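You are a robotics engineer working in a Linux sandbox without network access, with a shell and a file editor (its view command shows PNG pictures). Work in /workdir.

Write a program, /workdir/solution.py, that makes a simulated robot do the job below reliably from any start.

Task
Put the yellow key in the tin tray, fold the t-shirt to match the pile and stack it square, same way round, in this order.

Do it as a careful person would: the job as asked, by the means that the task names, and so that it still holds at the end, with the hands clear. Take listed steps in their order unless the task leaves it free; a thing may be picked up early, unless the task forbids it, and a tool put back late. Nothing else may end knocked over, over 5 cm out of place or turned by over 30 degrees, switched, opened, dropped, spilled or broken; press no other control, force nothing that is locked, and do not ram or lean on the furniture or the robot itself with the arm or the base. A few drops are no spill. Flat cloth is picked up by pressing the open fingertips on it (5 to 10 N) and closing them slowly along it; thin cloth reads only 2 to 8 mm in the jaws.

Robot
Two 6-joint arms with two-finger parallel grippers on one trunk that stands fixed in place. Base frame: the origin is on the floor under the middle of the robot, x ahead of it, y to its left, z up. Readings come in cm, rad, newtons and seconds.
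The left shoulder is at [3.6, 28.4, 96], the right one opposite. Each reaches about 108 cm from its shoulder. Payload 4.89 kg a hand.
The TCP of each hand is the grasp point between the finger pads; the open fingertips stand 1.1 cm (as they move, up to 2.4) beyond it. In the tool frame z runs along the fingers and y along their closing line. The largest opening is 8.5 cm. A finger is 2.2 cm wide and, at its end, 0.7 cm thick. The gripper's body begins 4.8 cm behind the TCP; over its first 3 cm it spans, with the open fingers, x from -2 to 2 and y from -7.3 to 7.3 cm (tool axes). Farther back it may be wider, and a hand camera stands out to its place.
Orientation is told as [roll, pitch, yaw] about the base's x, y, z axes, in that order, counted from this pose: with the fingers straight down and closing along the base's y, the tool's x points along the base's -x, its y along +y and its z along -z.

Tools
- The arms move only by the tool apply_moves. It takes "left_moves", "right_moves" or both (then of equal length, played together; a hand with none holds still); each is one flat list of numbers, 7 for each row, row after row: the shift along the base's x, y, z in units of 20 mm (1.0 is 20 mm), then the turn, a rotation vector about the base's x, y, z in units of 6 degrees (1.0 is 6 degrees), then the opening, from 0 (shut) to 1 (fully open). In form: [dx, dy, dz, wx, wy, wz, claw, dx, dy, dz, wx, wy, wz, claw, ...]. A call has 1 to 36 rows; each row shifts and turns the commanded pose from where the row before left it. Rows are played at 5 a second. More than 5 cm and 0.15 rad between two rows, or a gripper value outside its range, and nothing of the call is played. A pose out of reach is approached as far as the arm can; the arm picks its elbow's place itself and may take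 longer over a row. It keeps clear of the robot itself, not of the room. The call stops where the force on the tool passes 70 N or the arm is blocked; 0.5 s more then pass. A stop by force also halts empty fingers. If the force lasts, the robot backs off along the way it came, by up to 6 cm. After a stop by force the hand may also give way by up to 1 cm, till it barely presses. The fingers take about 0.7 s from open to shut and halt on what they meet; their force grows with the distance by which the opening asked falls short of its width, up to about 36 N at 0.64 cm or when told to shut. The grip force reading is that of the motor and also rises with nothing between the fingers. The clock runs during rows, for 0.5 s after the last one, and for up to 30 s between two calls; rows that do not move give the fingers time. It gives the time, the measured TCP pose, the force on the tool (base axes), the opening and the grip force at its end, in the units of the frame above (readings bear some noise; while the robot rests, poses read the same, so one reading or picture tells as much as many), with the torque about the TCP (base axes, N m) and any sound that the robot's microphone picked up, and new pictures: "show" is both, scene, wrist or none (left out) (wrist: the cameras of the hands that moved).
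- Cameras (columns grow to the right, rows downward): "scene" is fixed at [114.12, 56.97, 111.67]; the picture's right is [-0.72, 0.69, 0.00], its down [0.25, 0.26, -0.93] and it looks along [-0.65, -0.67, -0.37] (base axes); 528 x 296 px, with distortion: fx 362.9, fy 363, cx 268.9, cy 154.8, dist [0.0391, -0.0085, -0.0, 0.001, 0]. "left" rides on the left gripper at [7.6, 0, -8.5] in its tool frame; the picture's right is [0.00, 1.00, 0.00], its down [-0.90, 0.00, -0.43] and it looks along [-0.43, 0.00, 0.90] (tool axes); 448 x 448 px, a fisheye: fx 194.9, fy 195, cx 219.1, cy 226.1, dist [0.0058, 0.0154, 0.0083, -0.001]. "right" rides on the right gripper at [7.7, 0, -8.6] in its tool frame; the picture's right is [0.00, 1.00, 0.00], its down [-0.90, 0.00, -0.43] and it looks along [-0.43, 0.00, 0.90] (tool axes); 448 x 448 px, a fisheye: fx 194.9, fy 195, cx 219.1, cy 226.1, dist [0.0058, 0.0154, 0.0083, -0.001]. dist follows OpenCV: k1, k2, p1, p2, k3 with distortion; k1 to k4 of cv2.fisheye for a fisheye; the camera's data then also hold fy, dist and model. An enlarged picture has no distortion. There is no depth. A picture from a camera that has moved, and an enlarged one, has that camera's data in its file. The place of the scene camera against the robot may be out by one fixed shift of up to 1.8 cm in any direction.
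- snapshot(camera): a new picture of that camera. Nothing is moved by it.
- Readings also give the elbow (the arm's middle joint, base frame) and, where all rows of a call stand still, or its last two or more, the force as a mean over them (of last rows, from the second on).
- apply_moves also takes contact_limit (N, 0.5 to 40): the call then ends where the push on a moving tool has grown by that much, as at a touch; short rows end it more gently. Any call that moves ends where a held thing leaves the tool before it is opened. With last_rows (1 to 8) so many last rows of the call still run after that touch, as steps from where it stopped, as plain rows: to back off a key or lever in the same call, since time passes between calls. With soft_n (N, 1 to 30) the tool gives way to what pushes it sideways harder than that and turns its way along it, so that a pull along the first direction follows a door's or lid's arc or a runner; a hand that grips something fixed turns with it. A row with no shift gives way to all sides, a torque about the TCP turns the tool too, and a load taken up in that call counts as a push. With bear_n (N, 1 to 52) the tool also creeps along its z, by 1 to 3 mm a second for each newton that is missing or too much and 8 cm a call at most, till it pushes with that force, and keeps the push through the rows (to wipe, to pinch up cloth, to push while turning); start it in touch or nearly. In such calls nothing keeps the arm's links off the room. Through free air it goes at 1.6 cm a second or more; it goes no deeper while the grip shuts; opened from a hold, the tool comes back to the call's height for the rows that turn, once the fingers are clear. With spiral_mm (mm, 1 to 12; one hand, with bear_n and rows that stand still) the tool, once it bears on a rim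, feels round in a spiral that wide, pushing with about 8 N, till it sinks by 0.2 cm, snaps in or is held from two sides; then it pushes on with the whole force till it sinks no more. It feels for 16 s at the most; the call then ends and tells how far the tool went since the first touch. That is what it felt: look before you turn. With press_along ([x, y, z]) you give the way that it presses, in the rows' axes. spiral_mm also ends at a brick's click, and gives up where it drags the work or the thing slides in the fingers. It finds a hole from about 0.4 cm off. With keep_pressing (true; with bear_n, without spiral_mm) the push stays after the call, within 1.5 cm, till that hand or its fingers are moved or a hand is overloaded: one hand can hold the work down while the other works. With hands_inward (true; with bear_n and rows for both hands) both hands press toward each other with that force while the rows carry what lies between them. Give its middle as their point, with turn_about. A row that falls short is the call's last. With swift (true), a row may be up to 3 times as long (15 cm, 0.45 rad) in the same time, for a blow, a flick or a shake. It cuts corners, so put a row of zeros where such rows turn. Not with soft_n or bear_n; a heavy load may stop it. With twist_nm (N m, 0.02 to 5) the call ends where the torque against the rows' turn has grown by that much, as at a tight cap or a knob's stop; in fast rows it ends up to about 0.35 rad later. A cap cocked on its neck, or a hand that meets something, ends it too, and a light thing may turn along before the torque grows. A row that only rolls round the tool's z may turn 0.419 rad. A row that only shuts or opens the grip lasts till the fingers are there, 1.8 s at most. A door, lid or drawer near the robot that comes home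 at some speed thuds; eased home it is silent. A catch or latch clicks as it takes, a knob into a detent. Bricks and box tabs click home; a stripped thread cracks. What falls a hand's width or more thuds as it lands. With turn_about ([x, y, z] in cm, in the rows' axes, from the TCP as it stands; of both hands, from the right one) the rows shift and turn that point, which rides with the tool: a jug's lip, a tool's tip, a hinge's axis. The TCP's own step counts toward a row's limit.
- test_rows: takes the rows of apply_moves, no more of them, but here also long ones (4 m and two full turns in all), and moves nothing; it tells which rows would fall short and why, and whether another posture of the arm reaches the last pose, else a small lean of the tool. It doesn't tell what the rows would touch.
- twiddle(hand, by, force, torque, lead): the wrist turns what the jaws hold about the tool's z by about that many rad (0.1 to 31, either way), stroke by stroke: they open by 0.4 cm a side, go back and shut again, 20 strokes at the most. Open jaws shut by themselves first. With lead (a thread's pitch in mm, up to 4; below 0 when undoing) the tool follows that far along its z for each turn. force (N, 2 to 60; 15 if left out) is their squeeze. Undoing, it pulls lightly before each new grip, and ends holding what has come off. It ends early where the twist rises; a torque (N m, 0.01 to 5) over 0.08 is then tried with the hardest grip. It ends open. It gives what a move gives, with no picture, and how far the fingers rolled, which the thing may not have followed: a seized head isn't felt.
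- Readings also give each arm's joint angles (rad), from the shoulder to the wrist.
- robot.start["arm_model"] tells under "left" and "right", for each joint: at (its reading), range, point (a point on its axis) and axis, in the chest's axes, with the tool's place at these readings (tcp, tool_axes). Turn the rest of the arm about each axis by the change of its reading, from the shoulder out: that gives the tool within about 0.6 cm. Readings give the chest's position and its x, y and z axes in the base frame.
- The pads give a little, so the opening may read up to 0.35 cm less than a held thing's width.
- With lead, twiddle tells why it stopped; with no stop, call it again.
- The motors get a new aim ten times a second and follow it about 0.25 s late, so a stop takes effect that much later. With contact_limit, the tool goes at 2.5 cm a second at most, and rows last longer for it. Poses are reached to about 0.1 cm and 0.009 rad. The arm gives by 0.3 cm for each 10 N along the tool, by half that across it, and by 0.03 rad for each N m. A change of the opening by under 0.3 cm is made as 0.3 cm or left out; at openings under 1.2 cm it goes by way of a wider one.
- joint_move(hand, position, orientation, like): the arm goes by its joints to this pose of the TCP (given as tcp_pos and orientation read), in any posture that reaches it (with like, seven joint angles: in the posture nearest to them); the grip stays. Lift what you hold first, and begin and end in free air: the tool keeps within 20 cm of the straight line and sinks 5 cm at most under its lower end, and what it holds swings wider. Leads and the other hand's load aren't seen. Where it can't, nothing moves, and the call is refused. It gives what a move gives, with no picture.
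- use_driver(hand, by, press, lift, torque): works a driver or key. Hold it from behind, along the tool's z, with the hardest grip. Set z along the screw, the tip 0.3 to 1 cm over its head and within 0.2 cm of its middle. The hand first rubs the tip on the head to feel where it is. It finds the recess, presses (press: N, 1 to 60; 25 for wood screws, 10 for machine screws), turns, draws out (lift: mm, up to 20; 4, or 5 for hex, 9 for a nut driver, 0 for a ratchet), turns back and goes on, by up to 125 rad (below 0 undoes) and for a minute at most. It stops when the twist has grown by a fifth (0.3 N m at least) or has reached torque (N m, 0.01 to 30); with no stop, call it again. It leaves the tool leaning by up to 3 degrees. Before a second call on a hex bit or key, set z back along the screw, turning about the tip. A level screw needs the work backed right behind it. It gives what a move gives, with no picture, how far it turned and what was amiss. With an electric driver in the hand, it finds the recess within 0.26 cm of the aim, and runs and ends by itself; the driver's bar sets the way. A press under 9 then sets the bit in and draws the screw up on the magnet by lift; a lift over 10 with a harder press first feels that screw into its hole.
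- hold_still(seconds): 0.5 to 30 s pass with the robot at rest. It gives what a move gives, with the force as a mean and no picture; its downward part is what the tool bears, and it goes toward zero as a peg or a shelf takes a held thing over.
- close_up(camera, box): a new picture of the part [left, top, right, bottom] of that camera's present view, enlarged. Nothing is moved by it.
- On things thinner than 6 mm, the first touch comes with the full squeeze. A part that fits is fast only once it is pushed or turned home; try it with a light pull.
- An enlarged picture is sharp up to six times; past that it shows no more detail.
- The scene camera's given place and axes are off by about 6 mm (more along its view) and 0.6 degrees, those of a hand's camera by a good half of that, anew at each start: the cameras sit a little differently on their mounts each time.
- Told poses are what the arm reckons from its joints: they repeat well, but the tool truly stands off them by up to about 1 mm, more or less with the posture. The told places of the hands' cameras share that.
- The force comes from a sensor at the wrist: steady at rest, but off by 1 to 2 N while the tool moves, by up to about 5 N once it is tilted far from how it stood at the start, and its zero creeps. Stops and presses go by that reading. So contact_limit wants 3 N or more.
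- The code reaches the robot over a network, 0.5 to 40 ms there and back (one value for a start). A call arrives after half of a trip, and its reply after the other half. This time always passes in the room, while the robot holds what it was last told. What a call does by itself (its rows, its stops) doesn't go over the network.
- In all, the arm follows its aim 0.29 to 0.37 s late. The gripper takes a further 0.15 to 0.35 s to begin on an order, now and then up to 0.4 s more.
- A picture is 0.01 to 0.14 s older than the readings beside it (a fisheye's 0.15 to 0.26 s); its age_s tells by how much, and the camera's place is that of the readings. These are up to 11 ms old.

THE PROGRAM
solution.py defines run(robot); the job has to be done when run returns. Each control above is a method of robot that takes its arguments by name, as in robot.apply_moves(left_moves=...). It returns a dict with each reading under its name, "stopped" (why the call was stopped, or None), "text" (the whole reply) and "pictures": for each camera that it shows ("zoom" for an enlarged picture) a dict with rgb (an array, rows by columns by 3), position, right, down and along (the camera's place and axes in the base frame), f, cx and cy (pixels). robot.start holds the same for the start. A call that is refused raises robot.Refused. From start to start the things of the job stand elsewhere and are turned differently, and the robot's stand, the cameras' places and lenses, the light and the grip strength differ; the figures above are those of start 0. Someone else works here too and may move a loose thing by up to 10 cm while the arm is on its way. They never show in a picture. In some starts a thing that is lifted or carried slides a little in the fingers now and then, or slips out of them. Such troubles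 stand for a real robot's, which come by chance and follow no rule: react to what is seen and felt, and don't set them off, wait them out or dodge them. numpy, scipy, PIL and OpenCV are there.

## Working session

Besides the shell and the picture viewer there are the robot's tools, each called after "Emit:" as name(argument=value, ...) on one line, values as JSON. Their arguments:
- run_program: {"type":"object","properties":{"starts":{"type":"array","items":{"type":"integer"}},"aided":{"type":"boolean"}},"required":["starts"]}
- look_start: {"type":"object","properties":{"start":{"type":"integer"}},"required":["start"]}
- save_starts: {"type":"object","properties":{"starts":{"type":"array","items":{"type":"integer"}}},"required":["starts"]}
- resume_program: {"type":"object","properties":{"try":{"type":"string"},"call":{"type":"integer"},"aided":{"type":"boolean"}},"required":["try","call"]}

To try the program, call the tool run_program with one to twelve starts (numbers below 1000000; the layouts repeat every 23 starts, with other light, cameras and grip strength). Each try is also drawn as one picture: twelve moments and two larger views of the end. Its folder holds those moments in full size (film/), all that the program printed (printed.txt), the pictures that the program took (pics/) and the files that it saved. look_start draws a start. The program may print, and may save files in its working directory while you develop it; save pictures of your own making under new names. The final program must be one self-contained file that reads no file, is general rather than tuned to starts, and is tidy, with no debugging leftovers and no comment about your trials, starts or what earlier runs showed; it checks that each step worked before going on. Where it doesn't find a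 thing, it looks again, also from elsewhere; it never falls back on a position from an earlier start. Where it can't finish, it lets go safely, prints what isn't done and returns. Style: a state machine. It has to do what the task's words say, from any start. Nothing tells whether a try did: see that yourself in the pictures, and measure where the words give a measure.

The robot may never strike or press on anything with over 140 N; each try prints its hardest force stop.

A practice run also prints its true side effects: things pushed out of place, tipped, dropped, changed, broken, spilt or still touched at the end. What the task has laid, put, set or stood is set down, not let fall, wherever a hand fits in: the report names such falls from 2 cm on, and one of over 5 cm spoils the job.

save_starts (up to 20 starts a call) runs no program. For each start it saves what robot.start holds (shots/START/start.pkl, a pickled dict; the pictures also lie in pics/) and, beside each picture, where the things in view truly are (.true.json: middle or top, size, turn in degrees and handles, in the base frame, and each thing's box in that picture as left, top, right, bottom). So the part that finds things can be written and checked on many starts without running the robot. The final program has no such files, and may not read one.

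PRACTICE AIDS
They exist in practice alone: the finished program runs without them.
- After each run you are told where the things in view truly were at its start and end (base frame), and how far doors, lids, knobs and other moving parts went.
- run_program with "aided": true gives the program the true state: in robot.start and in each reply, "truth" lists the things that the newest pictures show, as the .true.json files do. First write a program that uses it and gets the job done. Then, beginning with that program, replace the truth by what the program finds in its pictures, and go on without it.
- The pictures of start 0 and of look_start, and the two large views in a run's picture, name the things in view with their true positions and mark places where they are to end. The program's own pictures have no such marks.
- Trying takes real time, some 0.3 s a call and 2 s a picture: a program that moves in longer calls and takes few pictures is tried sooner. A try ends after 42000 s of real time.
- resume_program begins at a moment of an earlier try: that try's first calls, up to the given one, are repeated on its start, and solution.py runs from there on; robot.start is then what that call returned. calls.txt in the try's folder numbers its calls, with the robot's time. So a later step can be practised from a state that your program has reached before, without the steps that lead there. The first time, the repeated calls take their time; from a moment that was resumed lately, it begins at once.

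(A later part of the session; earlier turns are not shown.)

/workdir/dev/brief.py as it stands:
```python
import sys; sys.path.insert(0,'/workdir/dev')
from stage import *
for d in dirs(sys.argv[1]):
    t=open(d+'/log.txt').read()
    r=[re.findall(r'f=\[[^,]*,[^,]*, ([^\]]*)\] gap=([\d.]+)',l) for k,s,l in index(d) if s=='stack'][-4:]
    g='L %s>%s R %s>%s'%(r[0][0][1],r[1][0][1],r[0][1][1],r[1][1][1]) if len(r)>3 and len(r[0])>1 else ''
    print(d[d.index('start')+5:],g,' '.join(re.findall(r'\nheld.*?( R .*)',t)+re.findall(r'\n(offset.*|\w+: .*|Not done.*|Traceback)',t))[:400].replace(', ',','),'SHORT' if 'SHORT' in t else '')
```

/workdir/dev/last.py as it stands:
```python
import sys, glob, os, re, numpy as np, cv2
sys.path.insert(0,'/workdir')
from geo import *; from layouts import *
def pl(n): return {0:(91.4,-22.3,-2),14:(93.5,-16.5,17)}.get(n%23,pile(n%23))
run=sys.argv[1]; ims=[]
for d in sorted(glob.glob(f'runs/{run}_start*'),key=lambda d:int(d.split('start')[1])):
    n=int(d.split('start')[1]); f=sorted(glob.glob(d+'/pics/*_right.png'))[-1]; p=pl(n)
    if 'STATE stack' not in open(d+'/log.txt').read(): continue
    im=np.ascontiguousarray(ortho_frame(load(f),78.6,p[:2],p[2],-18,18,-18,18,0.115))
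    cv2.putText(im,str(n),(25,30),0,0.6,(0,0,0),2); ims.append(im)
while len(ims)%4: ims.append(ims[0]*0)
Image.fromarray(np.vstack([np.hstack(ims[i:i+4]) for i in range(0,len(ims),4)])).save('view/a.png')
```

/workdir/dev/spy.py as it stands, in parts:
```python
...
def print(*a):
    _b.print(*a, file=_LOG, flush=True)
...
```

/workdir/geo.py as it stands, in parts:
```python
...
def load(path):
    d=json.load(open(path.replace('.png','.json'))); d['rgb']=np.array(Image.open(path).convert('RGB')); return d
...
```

Emit:
run_program(starts=[3,4,5,8,10,11,12,13,15,16,17,22])

```text
start 3: the program ran to its end; ended at 114 s after 56 calls; force stops 0; side effects: none; picture: runs/027_start3/film.png
truly, at the start (base frame, cm): yellow key middle [59.6, 4.9, 74.9], turned 97.0 degrees; key tray top [57.4, -8.5, 74.4], turned 11.0 degrees; red t-shirt middle [80.3, 40.1, 74.2], its own corners (two of the hem, then the upper outer ends) [[53.4, 23.2, 74.2], [55.3, 59.7, 74.3], [94.4, 66.9, 74.3], [91.6, 12.1, 74.3]], the middle of its top edge [102.7, 39.0, 74.2], 100% lying open; tin tray middle [57.4, -8.5, 75.1], turned 11.0 degrees; folded red t-shirt middle [83.1, -6.4, 77.1], turned -100.0 degrees; folded red t-shirt middle [82.7, -7.8, 75.0], turned -103.0 degrees
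truly, at the end (base frame, cm): yellow key middle [57.7, -8.4, 75.3], turned 100.0 degrees; key tray top [57.4, -8.5, 74.4], turned 11.0 degrees; red t-shirt middle [81.9, -6.1, 79.5], its own corners (two of the hem, then the upper outer ends) [[94.1, -5.7, 79.2], [91.2, -9.9, 78.3], [84.7, -0.2, 78.2], [84.8, -10.5, 80.2]], the middle of its top edge [93.2, -10.3, 78.3], 27% lying open; folded red t-shirt middle [83.1, -6.4, 77.1], turned -100.0 degrees; folded red t-shirt middle [82.7, -7.8, 75.0], turned -103.0 degrees; tin tray middle [57.4, -8.5, 75.1], turned 11.0 degrees

start 4: the program ran to its end; ended at 120 s after 56 calls; force stops 0; side effects: none; picture: runs/027_start4/film.png
truly, at the start (base frame, cm): yellow key middle [49.8, -9.5, 74.9], turned -152.0 degrees; key tray top [55.0, -27.0, 74.4], turned -90.0 degrees; red t-shirt middle [78.4, 20.3, 74.2], its own corners (two of the hem, then the upper outer ends) [[50.5, 5.2, 74.2], [54.7, 41.4, 74.2], [94.2, 46.1, 74.3], [87.8, -8.5, 74.3]], the middle of its top edge [100.6, 17.7, 74.2], 100% lying open; tin tray middle [55.0, -27.0, 75.1], turned -90.0 degrees; folded red t-shirt middle [86.2, -23.1, 77.1], turned -107.0 degrees; folded red t-shirt middle [85.8, -23.9, 75.0], turned -110.0 degrees
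truly, at the end (base frame, cm): yellow key middle [54.7, -27.3, 75.3], turned 180.0 degrees; key tray top [55.0, -27.0, 74.4], turned -90.0 degrees; red t-shirt middle [85.8, -22.8, 79.5], its own corners (two of the hem, then the upper outer ends) [[99.0, -17.5, 78.7], [94.0, -31.8, 78.3], [89.1, -20.1, 78.2], [88.3, -28.2, 80.0]], the middle of its top edge [97.2, -27.1, 78.4], 28% lying open; folded red t-shirt middle [86.2, -23.1, 77.1], turned -107.0 degrees; folded red t-shirt middle [85.8, -23.9, 75.0], turned -110.0 degrees; switch carton middle [62.0, 82.0, 74.9], turned -96.0 degrees; tin tray middle [55.0, -27.0, 75.1], turned -90.0 degrees

start 5: the program ran to its end; ended at 123 s after 56 calls; force stops 0; side effects: none; picture: runs/027_start5/film.png
truly, at the start (base frame, cm): yellow key middle [62.5, 2.3, 74.9], turned 111.0 degrees; key tray top [65.0, -12.0, 74.4], turned -90.0 degrees; red t-shirt middle [88.0, 38.8, 74.2], its own corners (two of the hem, then the upper outer ends) [[59.0, 25.9, 74.2], [66.0, 61.7, 74.3], [105.7, 63.3, 74.3], [95.2, 9.4, 74.3]], the middle of its top edge [110.0, 34.5, 74.2], 100% lying open; tin tray middle [65.0, -12.0, 75.1], turned -90.0 degrees; folded red t-shirt middle [90.2, -9.7, 77.1], turned -103.0 degrees; folded red t-shirt middle [89.8, -10.8, 75.0], turned -106.0 degrees
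truly, at the end (base frame, cm): yellow key middle [64.9, -12.0, 75.3], turned 176.0 degrees; key tray top [65.0, -12.0, 74.4], turned -90.0 degrees; red t-shirt middle [89.4, -8.8, 79.5], its own corners (two of the hem, then the upper outer ends) [[102.8, -9.4, 79.1], [96.4, -12.9, 78.3], [90.0, -4.9, 78.2], [93.7, -12.6, 79.2]], the middle of its top edge [101.2, -11.9, 79.0], 28% lying open; folded red t-shirt middle [90.2, -9.7, 77.1], turned -103.0 degrees; folded red t-shirt middle [89.8, -10.8, 75.0], turned -106.0 degrees; tin tray middle [65.0, -12.0, 75.1], turned -90.0 degrees

start 8: the program ran to its end; ended at 126 s after 56 calls; force stops 0; side effects: none; picture: runs/027_start8/film.png
truly, at the start (base frame, cm): yellow key middle [69.5, 9.0, 74.9], turned 40.0 degrees; key tray top [65.0, -12.0, 74.4], turned -90.0 degrees; red t-shirt middle [90.3, 34.3, 74.2], its own corners (two of the hem, then the upper outer ends) [[63.1, 18.0, 74.2], [65.7, 54.4, 74.3], [105.0, 60.8, 74.3], [100.9, 6.0, 74.3]], the middle of its top edge [112.6, 32.7, 74.2], 100% lying open; tin tray middle [65.0, -12.0, 75.1], turned -90.0 degrees; folded red t-shirt middle [89.7, -9.4, 77.1], turned -106.0 degrees; folded red t-shirt middle [89.3, -10.3, 75.0], turned -108.0 degrees
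truly, at the end (base frame, cm): yellow key middle [64.8, -12.0, 75.3], turned 1.0 degrees; key tray top [65.0, -12.0, 74.4], turned -90.0 degrees; red t-shirt middle [88.8, -8.4, 79.4], its own corners (two of the hem, then the upper outer ends) [[102.7, -4.1, 78.9], [97.5, -16.9, 78.3], [91.1, -5.7, 78.3], [92.0, -12.4, 79.3]], the middle of its top edge [100.2, -11.9, 78.8], 29% lying open; folded red t-shirt middle [89.7, -9.4, 77.1], turned -106.0 degrees; folded red t-shirt middle [89.3, -10.3, 75.0], turned -108.0 degrees; tin tray middle [65.0, -12.0, 75.1], turned -90.0 degrees

start 10: the program ran to its end; ended at 117 s after 56 calls; force stops 0; side effects: none; picture: runs/027_start10/film.png
truly, at the start (base frame, cm): yellow key middle [68.4, -6.5, 74.9], turned -78.0 degrees; key tray top [65.0, -22.0, 74.4], turned -90.0 degrees; red t-shirt middle [82.9, 25.1, 74.2], its own corners (two of the hem, then the upper outer ends) [[57.3, 6.4, 74.2], [56.6, 42.9, 74.3], [95.1, 52.8, 74.3], [96.1, -2.1, 74.3]], the middle of its top edge [105.3, 25.5, 74.2], 100% lying open; tin tray middle [65.0, -22.0, 75.1], turned -90.0 degrees; folded red t-shirt middle [85.2, -21.7, 77.1], turned -90.0 degrees; folded red t-shirt middle [85.0, -22.6, 75.0], turned -92.0 degrees
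truly, at the end (base frame, cm): yellow key middle [64.5, -21.8, 75.3], turned 0.0 degrees; key tray top [65.0, -22.0, 74.4], turned -90.0 degrees; red t-shirt middle [85.4, -21.5, 79.3], its own corners (two of the hem, then the upper outer ends) [[94.4, -11.9, 78.9], [95.5, -28.1, 78.3], [88.8, -18.9, 78.2], [89.6, -26.1, 79.5]], the middle of its top edge [97.7, -21.1, 77.7], 30% lying open; folded red t-shirt middle [85.2, -21.7, 77.1], turned -90.0 degrees; folded red t-shirt middle [85.0, -22.6, 75.0], turned -92.0 degrees; tin tray middle [65.0, -22.0, 75.1], turned -90.0 degrees

start 11: the program ran to its end; ended at 120 s after 56 calls; force stops 0; side effects: none; picture: runs/027_start11/film.png
truly, at the start (base frame, cm): yellow key middle [60.2, -10.1, 74.9], turned 3.0 degrees; key tray top [60.0, -22.0, 74.4], turned -90.0 degrees; red t-shirt middle [83.2, 28.0, 74.2], its own corners (two of the hem, then the upper outer ends) [[56.6, 10.7, 74.2], [57.9, 47.1, 74.3], [96.9, 54.9, 74.3], [94.9, 0.1, 74.3]], the middle of its top edge [105.6, 27.1, 74.2], 100% lying open; tin tray middle [60.0, -22.0, 75.1], turned -90.0 degrees; folded red t-shirt middle [85.4, -17.7, 77.1], turned -110.0 degrees; folded red t-shirt middle [85.0, -18.3, 75.0], turned -112.0 degrees
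truly, at the end (base frame, cm): yellow key middle [59.6, -21.5, 75.3], turned 0.0 degrees; key tray top [60.0, -22.0, 74.4], turned -90.0 degrees; red t-shirt middle [84.4, -17.5, 79.3], its own corners (two of the hem, then the upper outer ends) [[98.8, -12.0, 78.8], [91.3, -30.5, 77.6], [88.3, -16.0, 78.2], [86.1, -22.0, 79.2]], the middle of its top edge [95.0, -21.6, 79.0], 29% lying open; folded red t-shirt middle [85.4, -17.7, 77.1], turned -110.0 degrees; folded red t-shirt middle [85.0, -18.3, 75.0], turned -112.0 degrees; tin tray middle [60.0, -22.0, 75.1], turned -90.0 degrees

start 12: the program ran to its end; ended at 119 s after 56 calls; force stops 0; side effects: none; picture: runs/027_start12/film.png
truly, at the start (base frame, cm): yellow key middle [57.2, 2.5, 74.9], turned -94.0 degrees; key tray top [60.0, -17.0, 74.4], turned -90.0 degrees; red t-shirt middle [80.7, 34.6, 74.2], its own corners (two of the hem, then the upper outer ends) [[54.8, 16.3, 74.2], [54.7, 52.7, 74.3], [93.3, 62.1, 74.3], [93.5, 7.2, 74.3]], the middle of its top edge [103.1, 34.7, 74.2], 100% lying open; tin tray middle [60.0, -17.0, 75.1], turned -90.0 degrees; folded red t-shirt middle [87.0, -17.1, 77.1], turned -80.0 degrees; folded red t-shirt middle [87.3, -17.2, 75.0], turned -83.0 degrees
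truly, at the end (base frame, cm): yellow key middle [59.9, -17.0, 75.3], turned 177.0 degrees; key tray top [60.0, -17.0, 74.4], turned -90.0 degrees; red t-shirt middle [85.7, -17.5, 79.3], its own corners (two of the hem, then the upper outer ends) [[95.6, -6.7, 78.9], [98.6, -23.2, 78.3], [87.3, -14.4, 78.2], [89.5, -21.0, 79.2]], the middle of its top edge [97.5, -16.4, 79.2], 29% lying open; folded red t-shirt middle [87.0, -17.1, 77.1], turned -80.0 degrees; folded red t-shirt middle [87.3, -17.2, 75.0], turned -83.0 degrees; tin tray middle [60.0, -17.0, 75.1], turned -90.0 degrees

start 13: the program ran to its end; ended at 123 s after 56 calls; force stops 0; side effects: none; picture: runs/027_start13/film.png
truly, at the start (base frame, cm): yellow key middle [74.3, -2.8, 74.9], turned -87.0 degrees; key tray top [70.0, -27.0, 74.4], turned -90.0 degrees; red t-shirt middle [93.1, 25.1, 74.2], its own corners (two of the hem, then the upper outer ends) [[63.5, 13.7, 74.2], [72.3, 49.0, 74.3], [112.0, 48.6, 74.3], [98.7, -4.6, 74.3]], the middle of its top edge [114.8, 19.6, 74.2], 100% lying open; tin tray middle [70.0, -27.0, 75.1], turned -90.0 degrees; folded red t-shirt middle [92.1, -30.3, 77.1], turned -98.0 degrees; folded red t-shirt middle [91.7, -31.8, 75.0], turned -101.0 degrees
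truly, at the end (base frame, cm): yellow key middle [69.8, -27.1, 75.3], turned 3.0 degrees; key tray top [70.0, -27.0, 74.4], turned -90.0 degrees; red t-shirt middle [90.4, -29.8, 79.2], its own corners (two of the hem, then the upper outer ends) [[104.0, -22.7, 78.7], [100.6, -42.6, 77.3], [90.8, -29.4, 78.3], [93.3, -33.3, 78.8]], the middle of its top edge [101.8, -30.6, 78.8], 31% lying open; folded red t-shirt middle [92.1, -30.3, 77.1], turned -98.0 degrees; folded red t-shirt middle [91.7, -31.8, 75.0], turned -101.0 degrees; tin tray middle [70.0, -27.0, 75.1], turned -90.0 degrees

start 15: the program ran to its end; ended at 117 s after 56 calls; force stops 0; side effects: none; picture: runs/027_start15/film.png
truly, at the start (base frame, cm): yellow key middle [60.9, -8.1, 74.9], turned 20.0 degrees; key tray top [60.0, -22.0, 74.4], turned -90.0 degrees; red t-shirt middle [77.4, 25.1, 74.2], its own corners (two of the hem, then the upper outer ends) [[51.9, 6.2, 74.2], [51.0, 42.7, 74.3], [89.4, 52.9, 74.3], [90.8, -2.0, 74.3]], the middle of its top edge [99.8, 25.7, 74.2], 100% lying open; tin tray middle [60.0, -22.0, 75.1], turned -90.0 degrees; folded red t-shirt middle [85.4, -21.5, 77.1], turned -107.0 degrees; folded red t-shirt middle [85.0, -22.4, 75.0], turned -109.0 degrees
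truly, at the end (base frame, cm): yellow key middle [59.9, -21.6, 75.3], turned -2.0 degrees; key tray top [60.0, -22.0, 74.4], turned -90.0 degrees; red t-shirt middle [84.1, -21.2, 79.4], its own corners (two of the hem, then the upper outer ends) [[97.6, -16.8, 78.8], [92.5, -31.5, 78.3], [86.8, -19.1, 78.2], [86.4, -26.3, 80.2]], the middle of its top edge [95.5, -25.3, 79.1], 28% lying open; folded red t-shirt middle [85.4, -21.5, 77.1], turned -107.0 degrees; folded red t-shirt middle [85.0, -22.4, 75.0], turned -109.0 degrees; tin tray middle [60.0, -22.0, 75.1], turned -90.0 degrees

start 16: the program ran to its end; ended at 121 s after 58 calls; force stops 0; side effects: none; picture: runs/027_start16/film.png
truly, at the start (base frame, cm): yellow key middle [54.5, -4.2, 74.9], turned 170.0 degrees; key tray top [55.0, -27.0, 74.4], turned -90.0 degrees; red t-shirt middle [76.1, 20.8, 74.2], its own corners (two of the hem, then the upper outer ends) [[50.3, 2.3, 74.2], [50.0, 38.8, 74.3], [88.5, 48.4, 74.3], [89.1, -6.5, 74.3]], the middle of its top edge [98.5, 21.0, 74.2], 100% lying open; tin tray middle [55.0, -27.0, 75.1], turned -90.0 degrees; folded red t-shirt middle [80.1, -27.6, 77.1], turned -76.0 degrees; folded red t-shirt middle [80.3, -27.7, 75.0], turned -79.0 degrees
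truly, at the end (base frame, cm): yellow key middle [54.9, -27.2, 75.3], turned 179.0 degrees; key tray top [55.0, -27.0, 74.4], turned -90.0 degrees; red t-shirt middle [79.7, -28.0, 79.4], its own corners (two of the hem, then the upper outer ends) [[88.1, -17.4, 78.6], [90.8, -31.6, 78.3], [80.2, -24.7, 78.2], [84.5, -30.3, 79.5]], the middle of its top edge [92.0, -25.5, 77.9], 30% lying open; folded red t-shirt middle [80.1, -27.6, 77.1], turned -76.0 degrees; folded red t-shirt middle [80.3, -27.7, 75.0], turned -79.0 degrees; tin tray middle [55.0, -27.0, 75.1], turned -90.0 degrees; switch carton middle [62.0, 82.0, 74.9], turned -96.0 degrees

start 17: the program ran to its end; ended at 137 s after 63 calls; force stops 0; side effects: none; picture: runs/027_start17/film.png
truly, at the start (base frame, cm): yellow key middle [67.9, -19.0, 74.9], turned 48.0 degrees; key tray top [60.0, -32.0, 74.4], turned -90.0 degrees; red t-shirt middle [83.6, 19.0, 74.2], its own corners (two of the hem, then the upper outer ends) [[56.3, 2.8, 74.2], [59.1, 39.1, 74.3], [98.3, 45.4, 74.3], [94.2, -9.3, 74.3]], the middle of its top edge [105.9, 17.3, 74.2], 100% lying open; tin tray middle [60.0, -32.0, 75.1], turned -90.0 degrees; folded red t-shirt middle [93.7, -27.3, 77.1], turned -84.0 degrees; folded red t-shirt middle [94.0, -27.7, 75.0], turned -87.0 degrees
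truly, at the end (base frame, cm): yellow key middle [59.8, -31.8, 75.3], turned 2.0 degrees; key tray top [60.0, -32.0, 74.4], turned -90.0 degrees; red t-shirt middle [92.2, -28.0, 79.3], its own corners (two of the hem, then the upper outer ends) [[102.5, -17.6, 78.7], [102.9, -33.6, 79.4], [94.4, -26.3, 78.2], [95.9, -30.6, 79.3]], the middle of its top edge [104.6, -27.2, 78.3], 30% lying open; folded red t-shirt middle [93.7, -27.3, 77.1], turned -84.0 degrees; folded red t-shirt middle [94.0, -27.7, 75.0], turned -87.0 degrees

start 22: the program ran to its end; ended at 124 s after 58 calls; force stops 0; side effects: none; picture: runs/027_start22/film.png
truly, at the start (base frame, cm): yellow key middle [57.2, -12.0, 74.9], turned -127.0 degrees; key tray top [55.0, -27.0, 74.4], turned -90.0 degrees; red t-shirt middle [80.1, 23.1, 74.2], its own corners (two of the hem, then the upper outer ends) [[55.7, 2.7, 74.2], [52.7, 39.1, 74.3], [90.5, 51.5, 74.3], [95.0, -3.2, 74.3]], the middle of its top edge [102.4, 24.9, 74.2], 100% lying open; tin tray middle [55.0, -27.0, 75.1], turned -90.0 degrees; folded red t-shirt middle [82.1, -27.7, 77.1], turned -77.0 degrees; folded red t-shirt middle [82.3, -27.8, 75.0], turned -80.0 degrees
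truly, at the end (base frame, cm): yellow key middle [55.0, -27.5, 75.3], turned 178.0 degrees; key tray top [55.0, -27.0, 74.4], turned -90.0 degrees; red t-shirt middle [81.3, -27.7, 79.3], its own corners (two of the hem, then the upper outer ends) [[89.7, -15.1, 79.1], [93.2, -32.1, 78.3], [81.9, -25.4, 78.2], [86.3, -30.4, 79.3]], the middle of its top edge [93.3, -25.4, 78.4], 30% lying open; folded red t-shirt middle [82.1, -27.7, 77.1], turned -77.0 degrees; folded red t-shirt middle [82.3, -27.8, 75.0], turned -80.0 degrees; tin tray middle [55.0, -27.0, 75.1], turned -90.0 degrees
```

```bash
cd /workdir; python3 dev/brief.py 027; python3 dev/last.py 027
```

```text
3 L 0.67>0.61 R 0.61>0.51  R 11.3 start -11.0 height 25.0 end 9.0 offset -1.1 outline [[-12.4,11.0],[-9.8,10.2]] 
4 L 0.72>0.67 R 0.77>0.72  R 10.0 start -11.0 height 25.0 end 8.3 offset -0.4 outline [[-11.2,11.2],[-10.4,11.2]] 
5 L 0.77>0.67 R 0.48>0.43  R 10.0 start -11.0 height 25.0 end 8.3 offset 1.2 outline [[-11.6,11.6],[-9.2,11.2]] 
8 L 0.71>0.69 R 0.64>0.6  R 9.6 start -11.0 height 25.0 end 8.2 offset 0.5 outline [[-11.4,10.8],[-9.4,11.2]] 
10 L 0.64>0.64 R 0.76>0.72  R 9.4 start -11.0 height 25.0 end 8.1 offset 0.2 outline [[-10.4,12.0],[-10.4,11.0]] 
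11 L 0.64>0.64 R 0.75>0.75  R 9.5 start -11.0 height 25.0 end 8.1 offset -0.4 outline [[-11.6,10.6],[-10.6,11.2]] 
12 L 0.81>0.73 R 0.76>0.73  R 9.7 start -11.0 height 25.0 end 8.2 offset -0.5 outline [[-11.8,11.0],[-11.0,10.8]] 
13 L 0.69>0.69 R 0.71>0.69  R 9.7 start -9.75 height 26.25 end 8.2 offset 1.2 outline [[-11.6,10.4],[-10.6,11.4]] 
15 L 0.67>0.64 R 0.7>0.67  R 9.6 start -11.0 height 25.0 end 8.1 offset -0.6 outline [[-11.4,11.0],[-10.6,10.8]] 
16 L 0.72>0.68 R 0.72>0.68  R 10.2 start -11.0 height 25.0 end 8.5 offset -1.1 outline [[-10.6,11.6],[-10.8,10.2]] SHORT
17 L 0.76>0.73 R 0.73>0.68  R 9.9 start -7.25 height 27.5 end 8.3 take_key: the key is not in the fingers offset -0.7 outline [[-12.0,10.8],[-11.8,10.6]] 
22 L 0.8>0.76 R 0.8>0.76  R 10.5 start -11.0 height 25.0 end 8.6 offset -0.0 outline [[-11.2,11.4],[-10.8,11.2]] 
```

View /workdir/view/a.png

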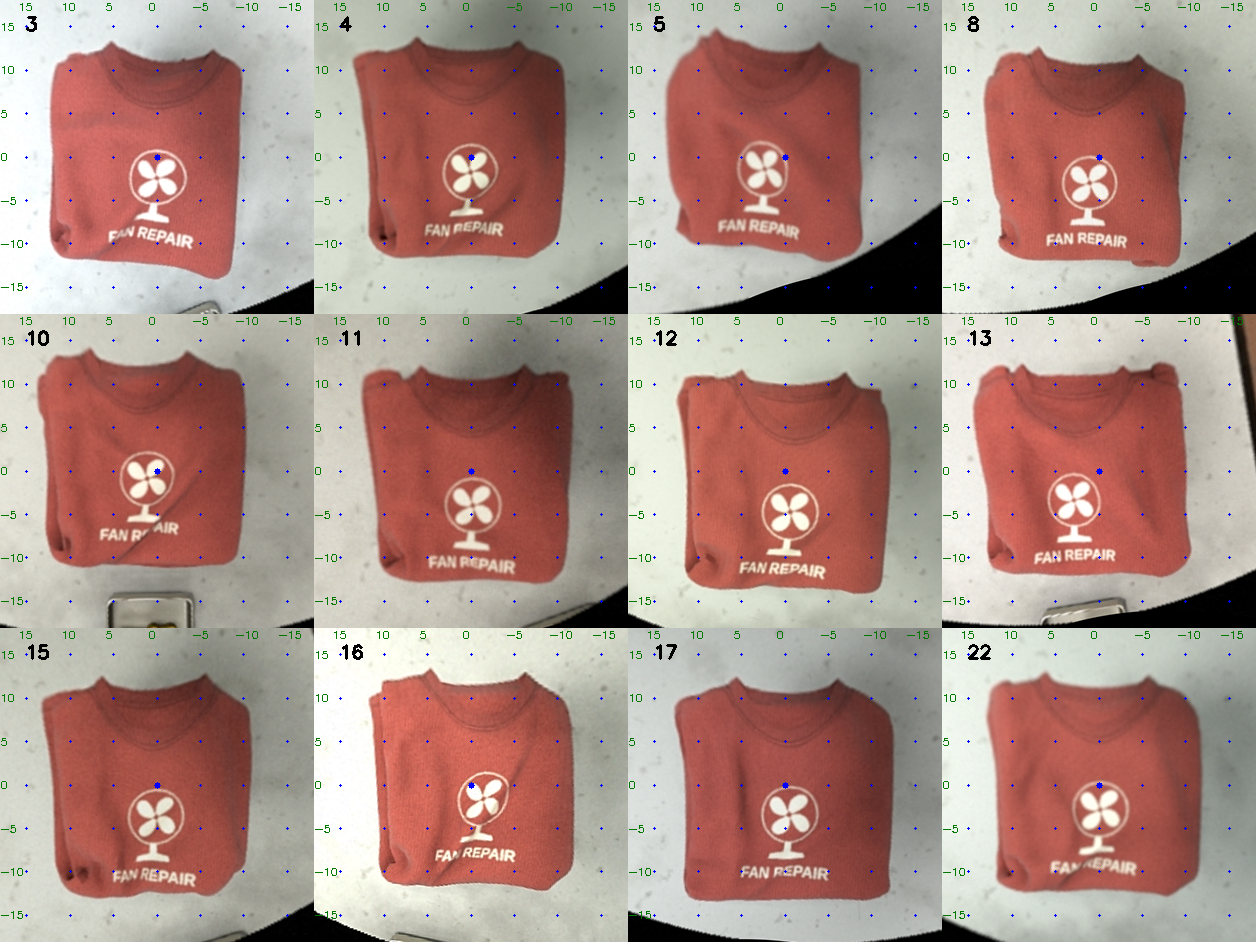

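```bash
cd /workdir; cp -r src src_v27; python3 - <<'E'
import json,glob
f=glob.glob('shots/3/pics/*scene*.true.json')[0]; T=json.load(open(f)); T=T if isinstance(T,list) else T.get('things',T)
for t in T:
    if 'shirt' in t['name']: print(t)
E
grep SHORT runs/027_start16/log.txt | cut -c1-420; sed -n 3,16p runs/027_start17/log.txt | cut -c1-150
```

```text
{'name': 'red t-shirt', 'centre': [80.3, 40.1, 74.2], 'corners': [[94.4, 66.9, 74.3], [55.3, 59.7, 74.3], [53.4, 23.2, 74.2], [91.6, 12.1, 74.3]], 'top_z': 74.8, 'own_corners': [[53.4, 23.2, 74.2], [55.3, 59.7, 74.3], [94.4, 66.9, 74.3], [91.6, 12.1, 74.3]], 'lies_open': 1.0, 'neck': [102.7, 39.0, 74.2], 'box': [296, 147, 542, 240]}
{'name': 'folded red t-shirt', 'centre': [83.1, -6.4, 77.1], 'size': [21.5, 24.4, 2.1], 'yaw': -100.0, 'tilt': 0, 'foot_top_z': [76.1, 78.1], 'box': [318, 220, 515, 312]}
{'name': 'folded red t-shirt', 'centre': [82.7, -7.8, 75.0], 'size': [21.5, 24.4, 2.1], 'yaw': -103.0, 'tilt': 0, 'foot_top_z': [73.8, 76.2], 'box': [311, 268, 507, 312]}
  #44 t=106.6 real=355 l [72.3, -39.7, 104.4] o=[-54, -27, 44] f=[2.6, 0.0, 1.8] gap=0.64 gf=17.8 | r [89.6, -36.3, 105.6] o=[4, -2, 14] f=[-1.0, -0.4, 0.1] gap=0.68 gf=22.5  SHORT right hand out of reach, approached as far as the arm can: row 24 (row 24: the arm would meet the other arm; short by 0.9 cm and 0.017 rad) PIC
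  #1 t=2.6 real=6 l [77.0, 32.0, 110.9] o=[0, -10, 0] f=[0.5, -0.2, 0.0] gap=8.53 gf=0.0 | r [75.0, -16.0, 105.0] o=[0, -10, 0] f=[1.1, 0.4, 0.3] gap=
STATE take_key 2.6
  #2 t=6.9 real=10 r [69.4, -20.4, 83.8] o=[0, 0, -45] f=[-0.5, 0.2, -0.1] gap=3.81 gf=0.1   PIC
  #3 t=8.1 real=3 r [69.6, -20.4, 79.7] o=[0, 0, -42] f=[-0.2, -0.1, 0.2] gap=3.81 gf=0.0   
  #4 t=10.4 real=4 r [69.6, -20.4, 76.3] o=[0, 0, -42] f=[-0.2, 0.1, 1.6] gap=3.81 gf=0.1 STOP stopped in row 9 (right hand): the force on the tool ch
  #5 t=11.8 real=4 r [69.6, -20.4, 77.0] o=[0, 0, -42] f=[0.0, 0.3, -0.2] gap=1.89 gf=27.8   
  #6 t=13.0 real=3 r [69.6, -20.4, 81.2] o=[0, 0, -42] f=[-0.2, 0.6, -0.2] gap=1.32 gf=0.0 STOP stopped in row 1 (right hand): the held thing left the
take_key: the key is not in the fingers
TROUBLE Trouble('the key is not in the fingers')
  #7 t=14.3 real=3 r [67.6, -20.4, 93.2] o=[0, 0, -42] f=[-0.6, 0.5, -0.3] gap=1.32 gf=0.1   
STATE check_key 14.3
  #8 t=16.8 real=6 r [63.8, -20.6, 93.7] o=[0, -10, 0] f=[1.0, 0.5, -0.2] gap=8.53 gf=0.0   PIC
STATE take_key 16.8
  #9 t=21.0 real=8 r [67.9, -18.8, 84.0] o=[0, 0, -60] f=[0.0, -0.2, 0.1] gap=3.81 gf=0.0   PIC
```

```bash
cd /workdir; ls; wc -l src/*.py; cat build.sh; cat src/a_head.py
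```

```text
build.sh
dev
geo.py
layouts.py
mont.py
pics
runs
shots
solution.py
src
src_v21
src_v27
start0
v5.py
view
   49 src/a_head.py
  249 src/b_see.py
  158 src/c_move.py
  470 src/d_job.py
  926 total
cd /workdir
if [ "$1" = dev ]; then cat src/a_head.py src/b_see.py src/c_move.py src/d_job.py dev/spy.py dev/variants.py > solution.py
else cat src/a_head.py src/b_see.py src/c_move.py src/d_job.py | grep -v '# DEV$' > solution.py; fi
if [ -n "$2" ]; then cat dev/exp.py dev/$2.py >> solution.py; fi
"""Put the yellow key in the tin tray, then fold the t-shirt and stack it on the pile.

The shirt lies face down with its hem toward the robot. One hand folds in each side, both hands
fold the hem up to the collar, and both turn the packet over sideways, like a page, onto the pile.
Lengths are in cm, angles in degrees and forces in N.
"""
from collections import Counter
from contextlib import suppress
from dataclasses import dataclass, replace

import cv2
import numpy as np
from scipy import ndimage
from scipy.optimize import least_squares
from scipy.spatial.distance import cdist
from scipy.spatial.transform import Rotation as Rot

HANDS = ('left', 'right')
UP = np.array([0.0, 0.0, 1.0])


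class Trouble(Exception):
    """A step did not work."""


def rot(yaw=0.0, pitch=0.0, roll=0.0):
    """From fingers down: roll points them to the left, pitch points them ahead."""
    return Rot.from_euler('xyz', [roll, -pitch, yaw], degrees=True)


@dataclass
class Frame:
    """A level frame: u ahead, v to the left, w up."""
    origin: np.ndarray
    yaw: float = 0.0

    def along(self, u, v, w=0.0):
        c, s = np.cos(np.radians(self.yaw)), np.sin(np.radians(self.yaw))
        return np.stack(np.broadcast_arrays(u * c - v * s, u * s + v * c, w), -1)

    def at(self, u, v, w=0.0):
        return self.origin + self.along(u, v, w)

    def local(self, point):
        return rot(-self.yaw).apply(point - self.origin)

    def moved(self, u=0.0, v=0.0, w=0.0, turn=0.0):
        return Frame(self.at(u, v, w), self.yaw + turn)
```

```bash
cd /workdir; cat src/b_see.py
```

```text
# ---------------------------------------------------------------- seeing

# Left half of a t-shirt's outline, from the middle of the hem to the middle of the neck.
HALF_OUTLINE = np.array([(0, 0), (0, 18.2), (29.5, 18.2), (28, 22), (38.4, 27.6), (45.3, 15.3),
                         (50, 5.8), (48.7, 3.2), (48.3, 0)])
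NECK = 48.3


def outline_points():
    points = [a + (b - a) * t for a, b in zip(HALF_OUTLINE, HALF_OUTLINE[1:])
              for t in np.linspace(0, 1, int(np.linalg.norm(b - a)) + 1, endpoint=False)]
    return np.vstack([points, np.multiply(points, [1, -1])])


OUTLINE = outline_points()


def disc(radius):
    return cv2.getStructuringElement(cv2.MORPH_ELLIPSE, (2 * radius + 1, 2 * radius + 1))


def morph(mask, operation, radius):
    return cv2.morphologyEx(mask.astype(np.uint8), operation, disc(max(1, round(radius)))) > 0


class View:
    """A hand camera's picture, redrawn as seen from straight above a frame's plane."""

    def __init__(self, picture, frame, us, vs, cell=0.2):
        self.frame, self.cell = frame, cell
        self.u, self.v = np.meshgrid(np.arange(*us, cell), np.arange(*vs, cell), indexing='ij')
        ray = frame.at(self.u, self.v) - picture['position']
        x, y, z = (ray @ picture[axis] for axis in ('right', 'down', 'along'))
        off_axis = np.hypot(x, y) + 1e-9
        angle = np.arctan2(off_axis, z)
        bent = angle * np.polyval([*picture['dist'][::-1], 1], angle ** 2) / off_axis
        column = (picture['f'] * x * bent + picture['cx']).astype(np.float32)
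        row = (picture['fy'] * y * bent + picture['cy']).astype(np.float32)
        rgb = cv2.GaussianBlur(picture['rgb'].astype(np.float32), (0, 0), 0.6)
        rgb = cv2.remap(rgb, column, row, cv2.INTER_LINEAR) / self.white(picture['rgb'])
        r, g, b = np.moveaxis(rgb + 0.01, -1, 0)
        self.grey = (r + g + b) / 3
        self.dark = r < 0.27
        self.red = (r - g > 0.25 * r) & (r - g > 1.6 * (g - b)) & ~self.dark
        self.yellow = np.clip(((g - b) / g - 0.04) / 0.2, 0, 1) * ((g - b > 1.1 * (r - g)) & (r > 0.95 * g) & ~self.dark)
        self.pale = (np.ptp(rgb, axis=-1) < 0.2 * self.grey) & (self.grey > 0.4)

    @staticmethod
    def white(rgb):
        """The colour that the white table top has in this picture."""
        pixels = rgb[::3, ::3].reshape(-1, 3).astype(float)
        low = pixels.min(1)
        return np.median(pixels[low > 0.8 * np.percentile(low, 97)], axis=0)

    def uv(self, mask):
        return np.c_[self.u[mask], self.v[mask]]

    def index(self, uv):
        return ((uv - [self.u[0, 0], self.v[0, 0]]) / self.cell).T

    def blobs(self, mask, smallest, largest=np.inf):
        """Connected parts of a mask with an area between those bounds, the largest first."""
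        count, labels, stats, _ = cv2.connectedComponentsWithStats(mask.astype(np.uint8))
        areas = stats[:, cv2.CC_STAT_AREA] * self.cell ** 2
        return [labels == k for k in np.argsort(-areas) if k and smallest <= areas[k] <= largest]

    def cloth(self, smallest=150, bridge=0.6):
        """Pieces of red cloth, their prints filled in, cut apart where they join more narrowly than bridge."""
        solid = morph(ndimage.binary_fill_holes(self.red), cv2.MORPH_OPEN, bridge / 2 / self.cell)
        return self.blobs(solid, smallest)

    def cloth_at(self, u, v):
        """The piece of cloth that lies nearest to a point."""
        pieces = self.cloth()
        if not pieces:
            raise Trouble('no cloth is in view')
        return min(pieces, key=lambda piece: np.linalg.norm(self.uv(piece) - [u, v], axis=1).min())

    def box(self, mask):
        """The tightest rectangle: a frame in its middle along its length, its length and width."""
        (u, v), (a, b), turn = cv2.minAreaRect(self.uv(mask).astype(np.float32))
        turn = (turn + (90 if a < b else 0) + 90) % 180 - 90
        return self.frame.moved(u, v, turn=turn), max(a, b), min(a, b)

    def search(self, score, turns, reach):
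        """The frame at which a pattern scores best, and that score.

        score(mean, u, v, turn) rates every place at once: u and v are the pattern's own axes, and
        mean(image, part) is an image's mean over a part of the pattern.
        """
        def mean(image, part):
            return cv2.filter2D(image.astype(np.float32), -1, (part / part.sum()).astype(np.float32),
                                borderType=cv2.BORDER_CONSTANT)

        def best(turn):
            u, v, _ = np.moveaxis(Frame(UP, -turn).along(*grid), -1, 0)
            scores = score(mean, u, v, turn)
            k = np.unravel_index(scores.argmax(), scores.shape)
            return scores[k], self.u[k], self.v[k], turn

        steps = round(reach / self.cell)
        grid = np.mgrid[-steps:steps + 1, -steps:steps + 1] * self.cell
        rough = max(map(best, turns))[3]
        value, u, v, turn = max(map(best, rough + np.linspace(-0.5, 0.5, 5) * (turns[1] - turns[0])))
        return self.frame.moved(u, v, turn=turn), value

    def sides(self, mask, u):
        """Right and left edge of a mask at each u."""
        rows = np.clip(np.round((np.atleast_1d(u) - self.u[0, 0]) / self.cell).astype(int), 0, len(mask) - 1)
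        return self.spans(mask[rows], self.v[0])

    def ends(self, mask, v):
        """Near and far edge of a mask at each v."""
        columns = np.round((np.atleast_1d(v) - self.v[0, 0]) / self.cell).astype(int)
        return self.spans(mask.T[columns], self.u[:, 0])

    def spans(self, lines, places):
        if not lines.any(1).all():
            raise Trouble('the cloth is not where it should be')
        return places[lines.argmax(1)] - self.cell / 2, places[::-1][lines[:, ::-1].argmax(1)] + self.cell / 2


def table_view(picture, height):
    return View(picture, Frame(np.array([0, 0, height])), (36, 128), (-58, 84), 0.3)


def table_height(pictures):
    """The level at which both hand cameras see the flat cloth in the same place."""
    def agreement(height):
        a, b = (View(pictures[h], Frame(np.array([0, 0, height])), (45, 115), (-10, 70), 0.7) for h in HANDS)
        return (a.red & b.red).sum() / (1 + ((a.red | b.red) & ~a.dark & ~b.dark).sum())
    rough = max(np.arange(60.0, 90.0, 2.0), key=agreement)
    return max(rough + np.arange(-1.5, 1.6, 0.3), key=agreement)


def table_top(view):
    """Mask of the table top, with all that lies on it."""
    parts = view.blobs(morph(view.pale, cv2.MORPH_OPEN, 0.5 / view.cell), 250)
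    if not parts:
        raise Trouble('the table is not in view')
    hull = cv2.convexHull(np.argwhere(parts[0])[:, ::-1].astype(np.int32))
    return cv2.fillConvexPoly(np.zeros(view.red.shape, np.uint8), hull, 1) > 0


def table_edge(picture, height):
    """How far ahead the table begins."""
    view = table_view(picture, height)
    solid = morph(morph(view.pale & (view.grey > 0.55) | view.red & (view.grey > 0.35), cv2.MORPH_CLOSE, 2), cv2.MORPH_OPEN, 4)
    near = np.abs(view.v[0] - picture['position'][1]) < 25
    return view.u[np.argmax(solid[:, near].mean(1) > 0.7), 0]


def fit_outline(views, model, guess):
    """Lay points of the shirt's outline on the edges of the cloth: the frame and the share that fits."""
    frame = views[0].frame
    rim = np.zeros(views[0].red.shape, bool)
    for view in views:
        cloth = ndimage.binary_fill_holes(view.red)
        rim |= morph(cloth, cv2.MORPH_GRADIENT, 1) & ~morph(view.dark, cv2.MORPH_DILATE, 0.5 / view.cell)
    distance = ndimage.distance_transform_edt(~rim) * views[0].cell
    distance = ndimage.gaussian_filter(distance, 1.0)
    middle = model.mean(0)

    def placed(q):
        return frame.moved(q[0], q[1], turn=q[2]).moved(*-middle)

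    def misses(q):
        uv = frame.local(placed(q).at(*model.T))[:, :2]
        return ndimage.map_coordinates(distance, views[0].index(uv), order=1, mode='nearest')

    q = np.array([*frame.local(guess.at(*middle))[:2], guess.yaw - frame.yaw])
    for slack in (2.0, 0.4):
        q = q + least_squares(lambda step: misses(q + step - 1), np.ones(3), loss='cauchy', f_scale=slack,
                              diff_step=0.03, max_nfev=25).x - 1
    return placed(q), np.mean(misses(q) < 0.6)


def find_shirt(picture, height):
    """The flat shirt's frame, in the middle of its hem, or None."""
    view = table_view(picture, height + 0.2)
    view.red &= table_top(view)
    for piece in view.cloth(900, 9)[:1]:
        middle = view.frame.at(*view.uv(piece).mean(0))
        fits = [fit_outline([view], OUTLINE, Frame(middle, yaw).moved(-25.5)) for yaw in (-25, 0, 25)]
        frame, share = max(fits, key=lambda fit: fit[1])
        if share > 0.6:
            return frame
    return None


def rectangle(view, mask):
    """A folded piece near the middle of a view: a frame in its middle, its length and its width."""
    uv = view.uv(mask)
    us = np.linspace(*np.percentile(uv[:, 0], [17, 80]), 15)
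    right, left = view.sides(mask, us)
    slope, offset = np.polyfit(us, (right + left) / 2, 1)
    frame = view.frame.moved(0, offset, turn=np.degrees(np.arctan(slope)))
    u = frame.local(view.frame.at(*uv.T))[:, 0]
    near, far = np.percentile(u, [0.3, 99.7])
    return frame.moved((near + far) / 2), far - near, np.percentile(left - right, 80)


def find_pile(picture, height):
    """A rough frame in the middle of the pile's top, or None."""
    view = table_view(picture, height)
    view.red &= table_top(view)
    for piece in view.cloth(300, 9):
        frame, length, width = view.box(piece)
        if length < 34 and piece.sum() * view.cell ** 2 > 0.75 * length * width:
            return Frame(frame.origin, (frame.yaw + 45) % 90 - 45)
    return None


def find_key(view, turns=range(0, 360, 12)):
    """A frame in the middle of the key, with u from its head to its blade, or None."""
    ground = ndimage.median_filter(view.grey[::3, ::3], round(1.2 / view.cell) | 1)
    ground = cv2.resize(ground, view.grey.shape[::-1])
    marked = np.maximum(view.yellow, np.clip(np.abs(view.grey / ground - 1) / 0.15, 0, 0.7))

    def score(mean, u, v, turn):
        butt = (np.abs(u + 3.5) < 0.4) & (np.abs(v) < 0.7)
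        collar = (np.abs(u - 0.1) < 0.4) & (np.abs(v) < 0.8)
        blade = (np.abs(u - 2.1) < 1.6) & (np.abs(v) < 0.4)
        around = (np.abs(u) < 5.2) & (np.abs(v) < 2.2) & ((np.abs(u) > 4.3) | (np.abs(v) > np.where(u > 1, 0.9, 1.4)))
        head = np.sqrt(np.maximum(0, mean(view.yellow, butt) * mean(view.yellow, collar)))
        return head * (0.4 + 0.6 * mean(marked, blade)) - mean(view.yellow, around)

    frame, value = view.search(score, turns, 5.8)
    return frame if value > 0.3 else None


def find_tray(view):
    """A frame in the middle of the tray's rim, along its length, or None."""
    shade = ndimage.gaussian_filter(np.log(view.grey + 0.1), 0.1 / view.cell)
    du, dv = np.array(np.gradient(shade)) / view.cell
    bare = ~morph(view.red, cv2.MORPH_DILATE, 0.5 / view.cell)

    def score(mean, u, v, turn):
        c, s = np.cos(np.radians(turn)), np.sin(np.radians(turn))
        lengthwise, crosswise = np.abs(du * c + dv * s), np.abs(dv * c - du * s)
        ends, sides = (np.clip((a - b) / 0.6, 0, 1) * bare for a, b in ((lengthwise, crosswise), (crosswise, lengthwise)))
        walls = [mean(ends, (np.abs(u - k * 5.2) < 0.45) & (np.abs(v) < 3.6)) for k in (-1, 1)]
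        walls += [mean(sides, (np.abs(v - k * 3.95) < 0.45) & (np.abs(u) < 4.8)) for k in (-1, 1)]
        return np.prod(np.maximum(walls, 0), axis=0) ** 0.25

    frame, value = view.search(score, np.arange(-90, 90, 8), 7.2)
    return frame if value > 0.3 else None
```

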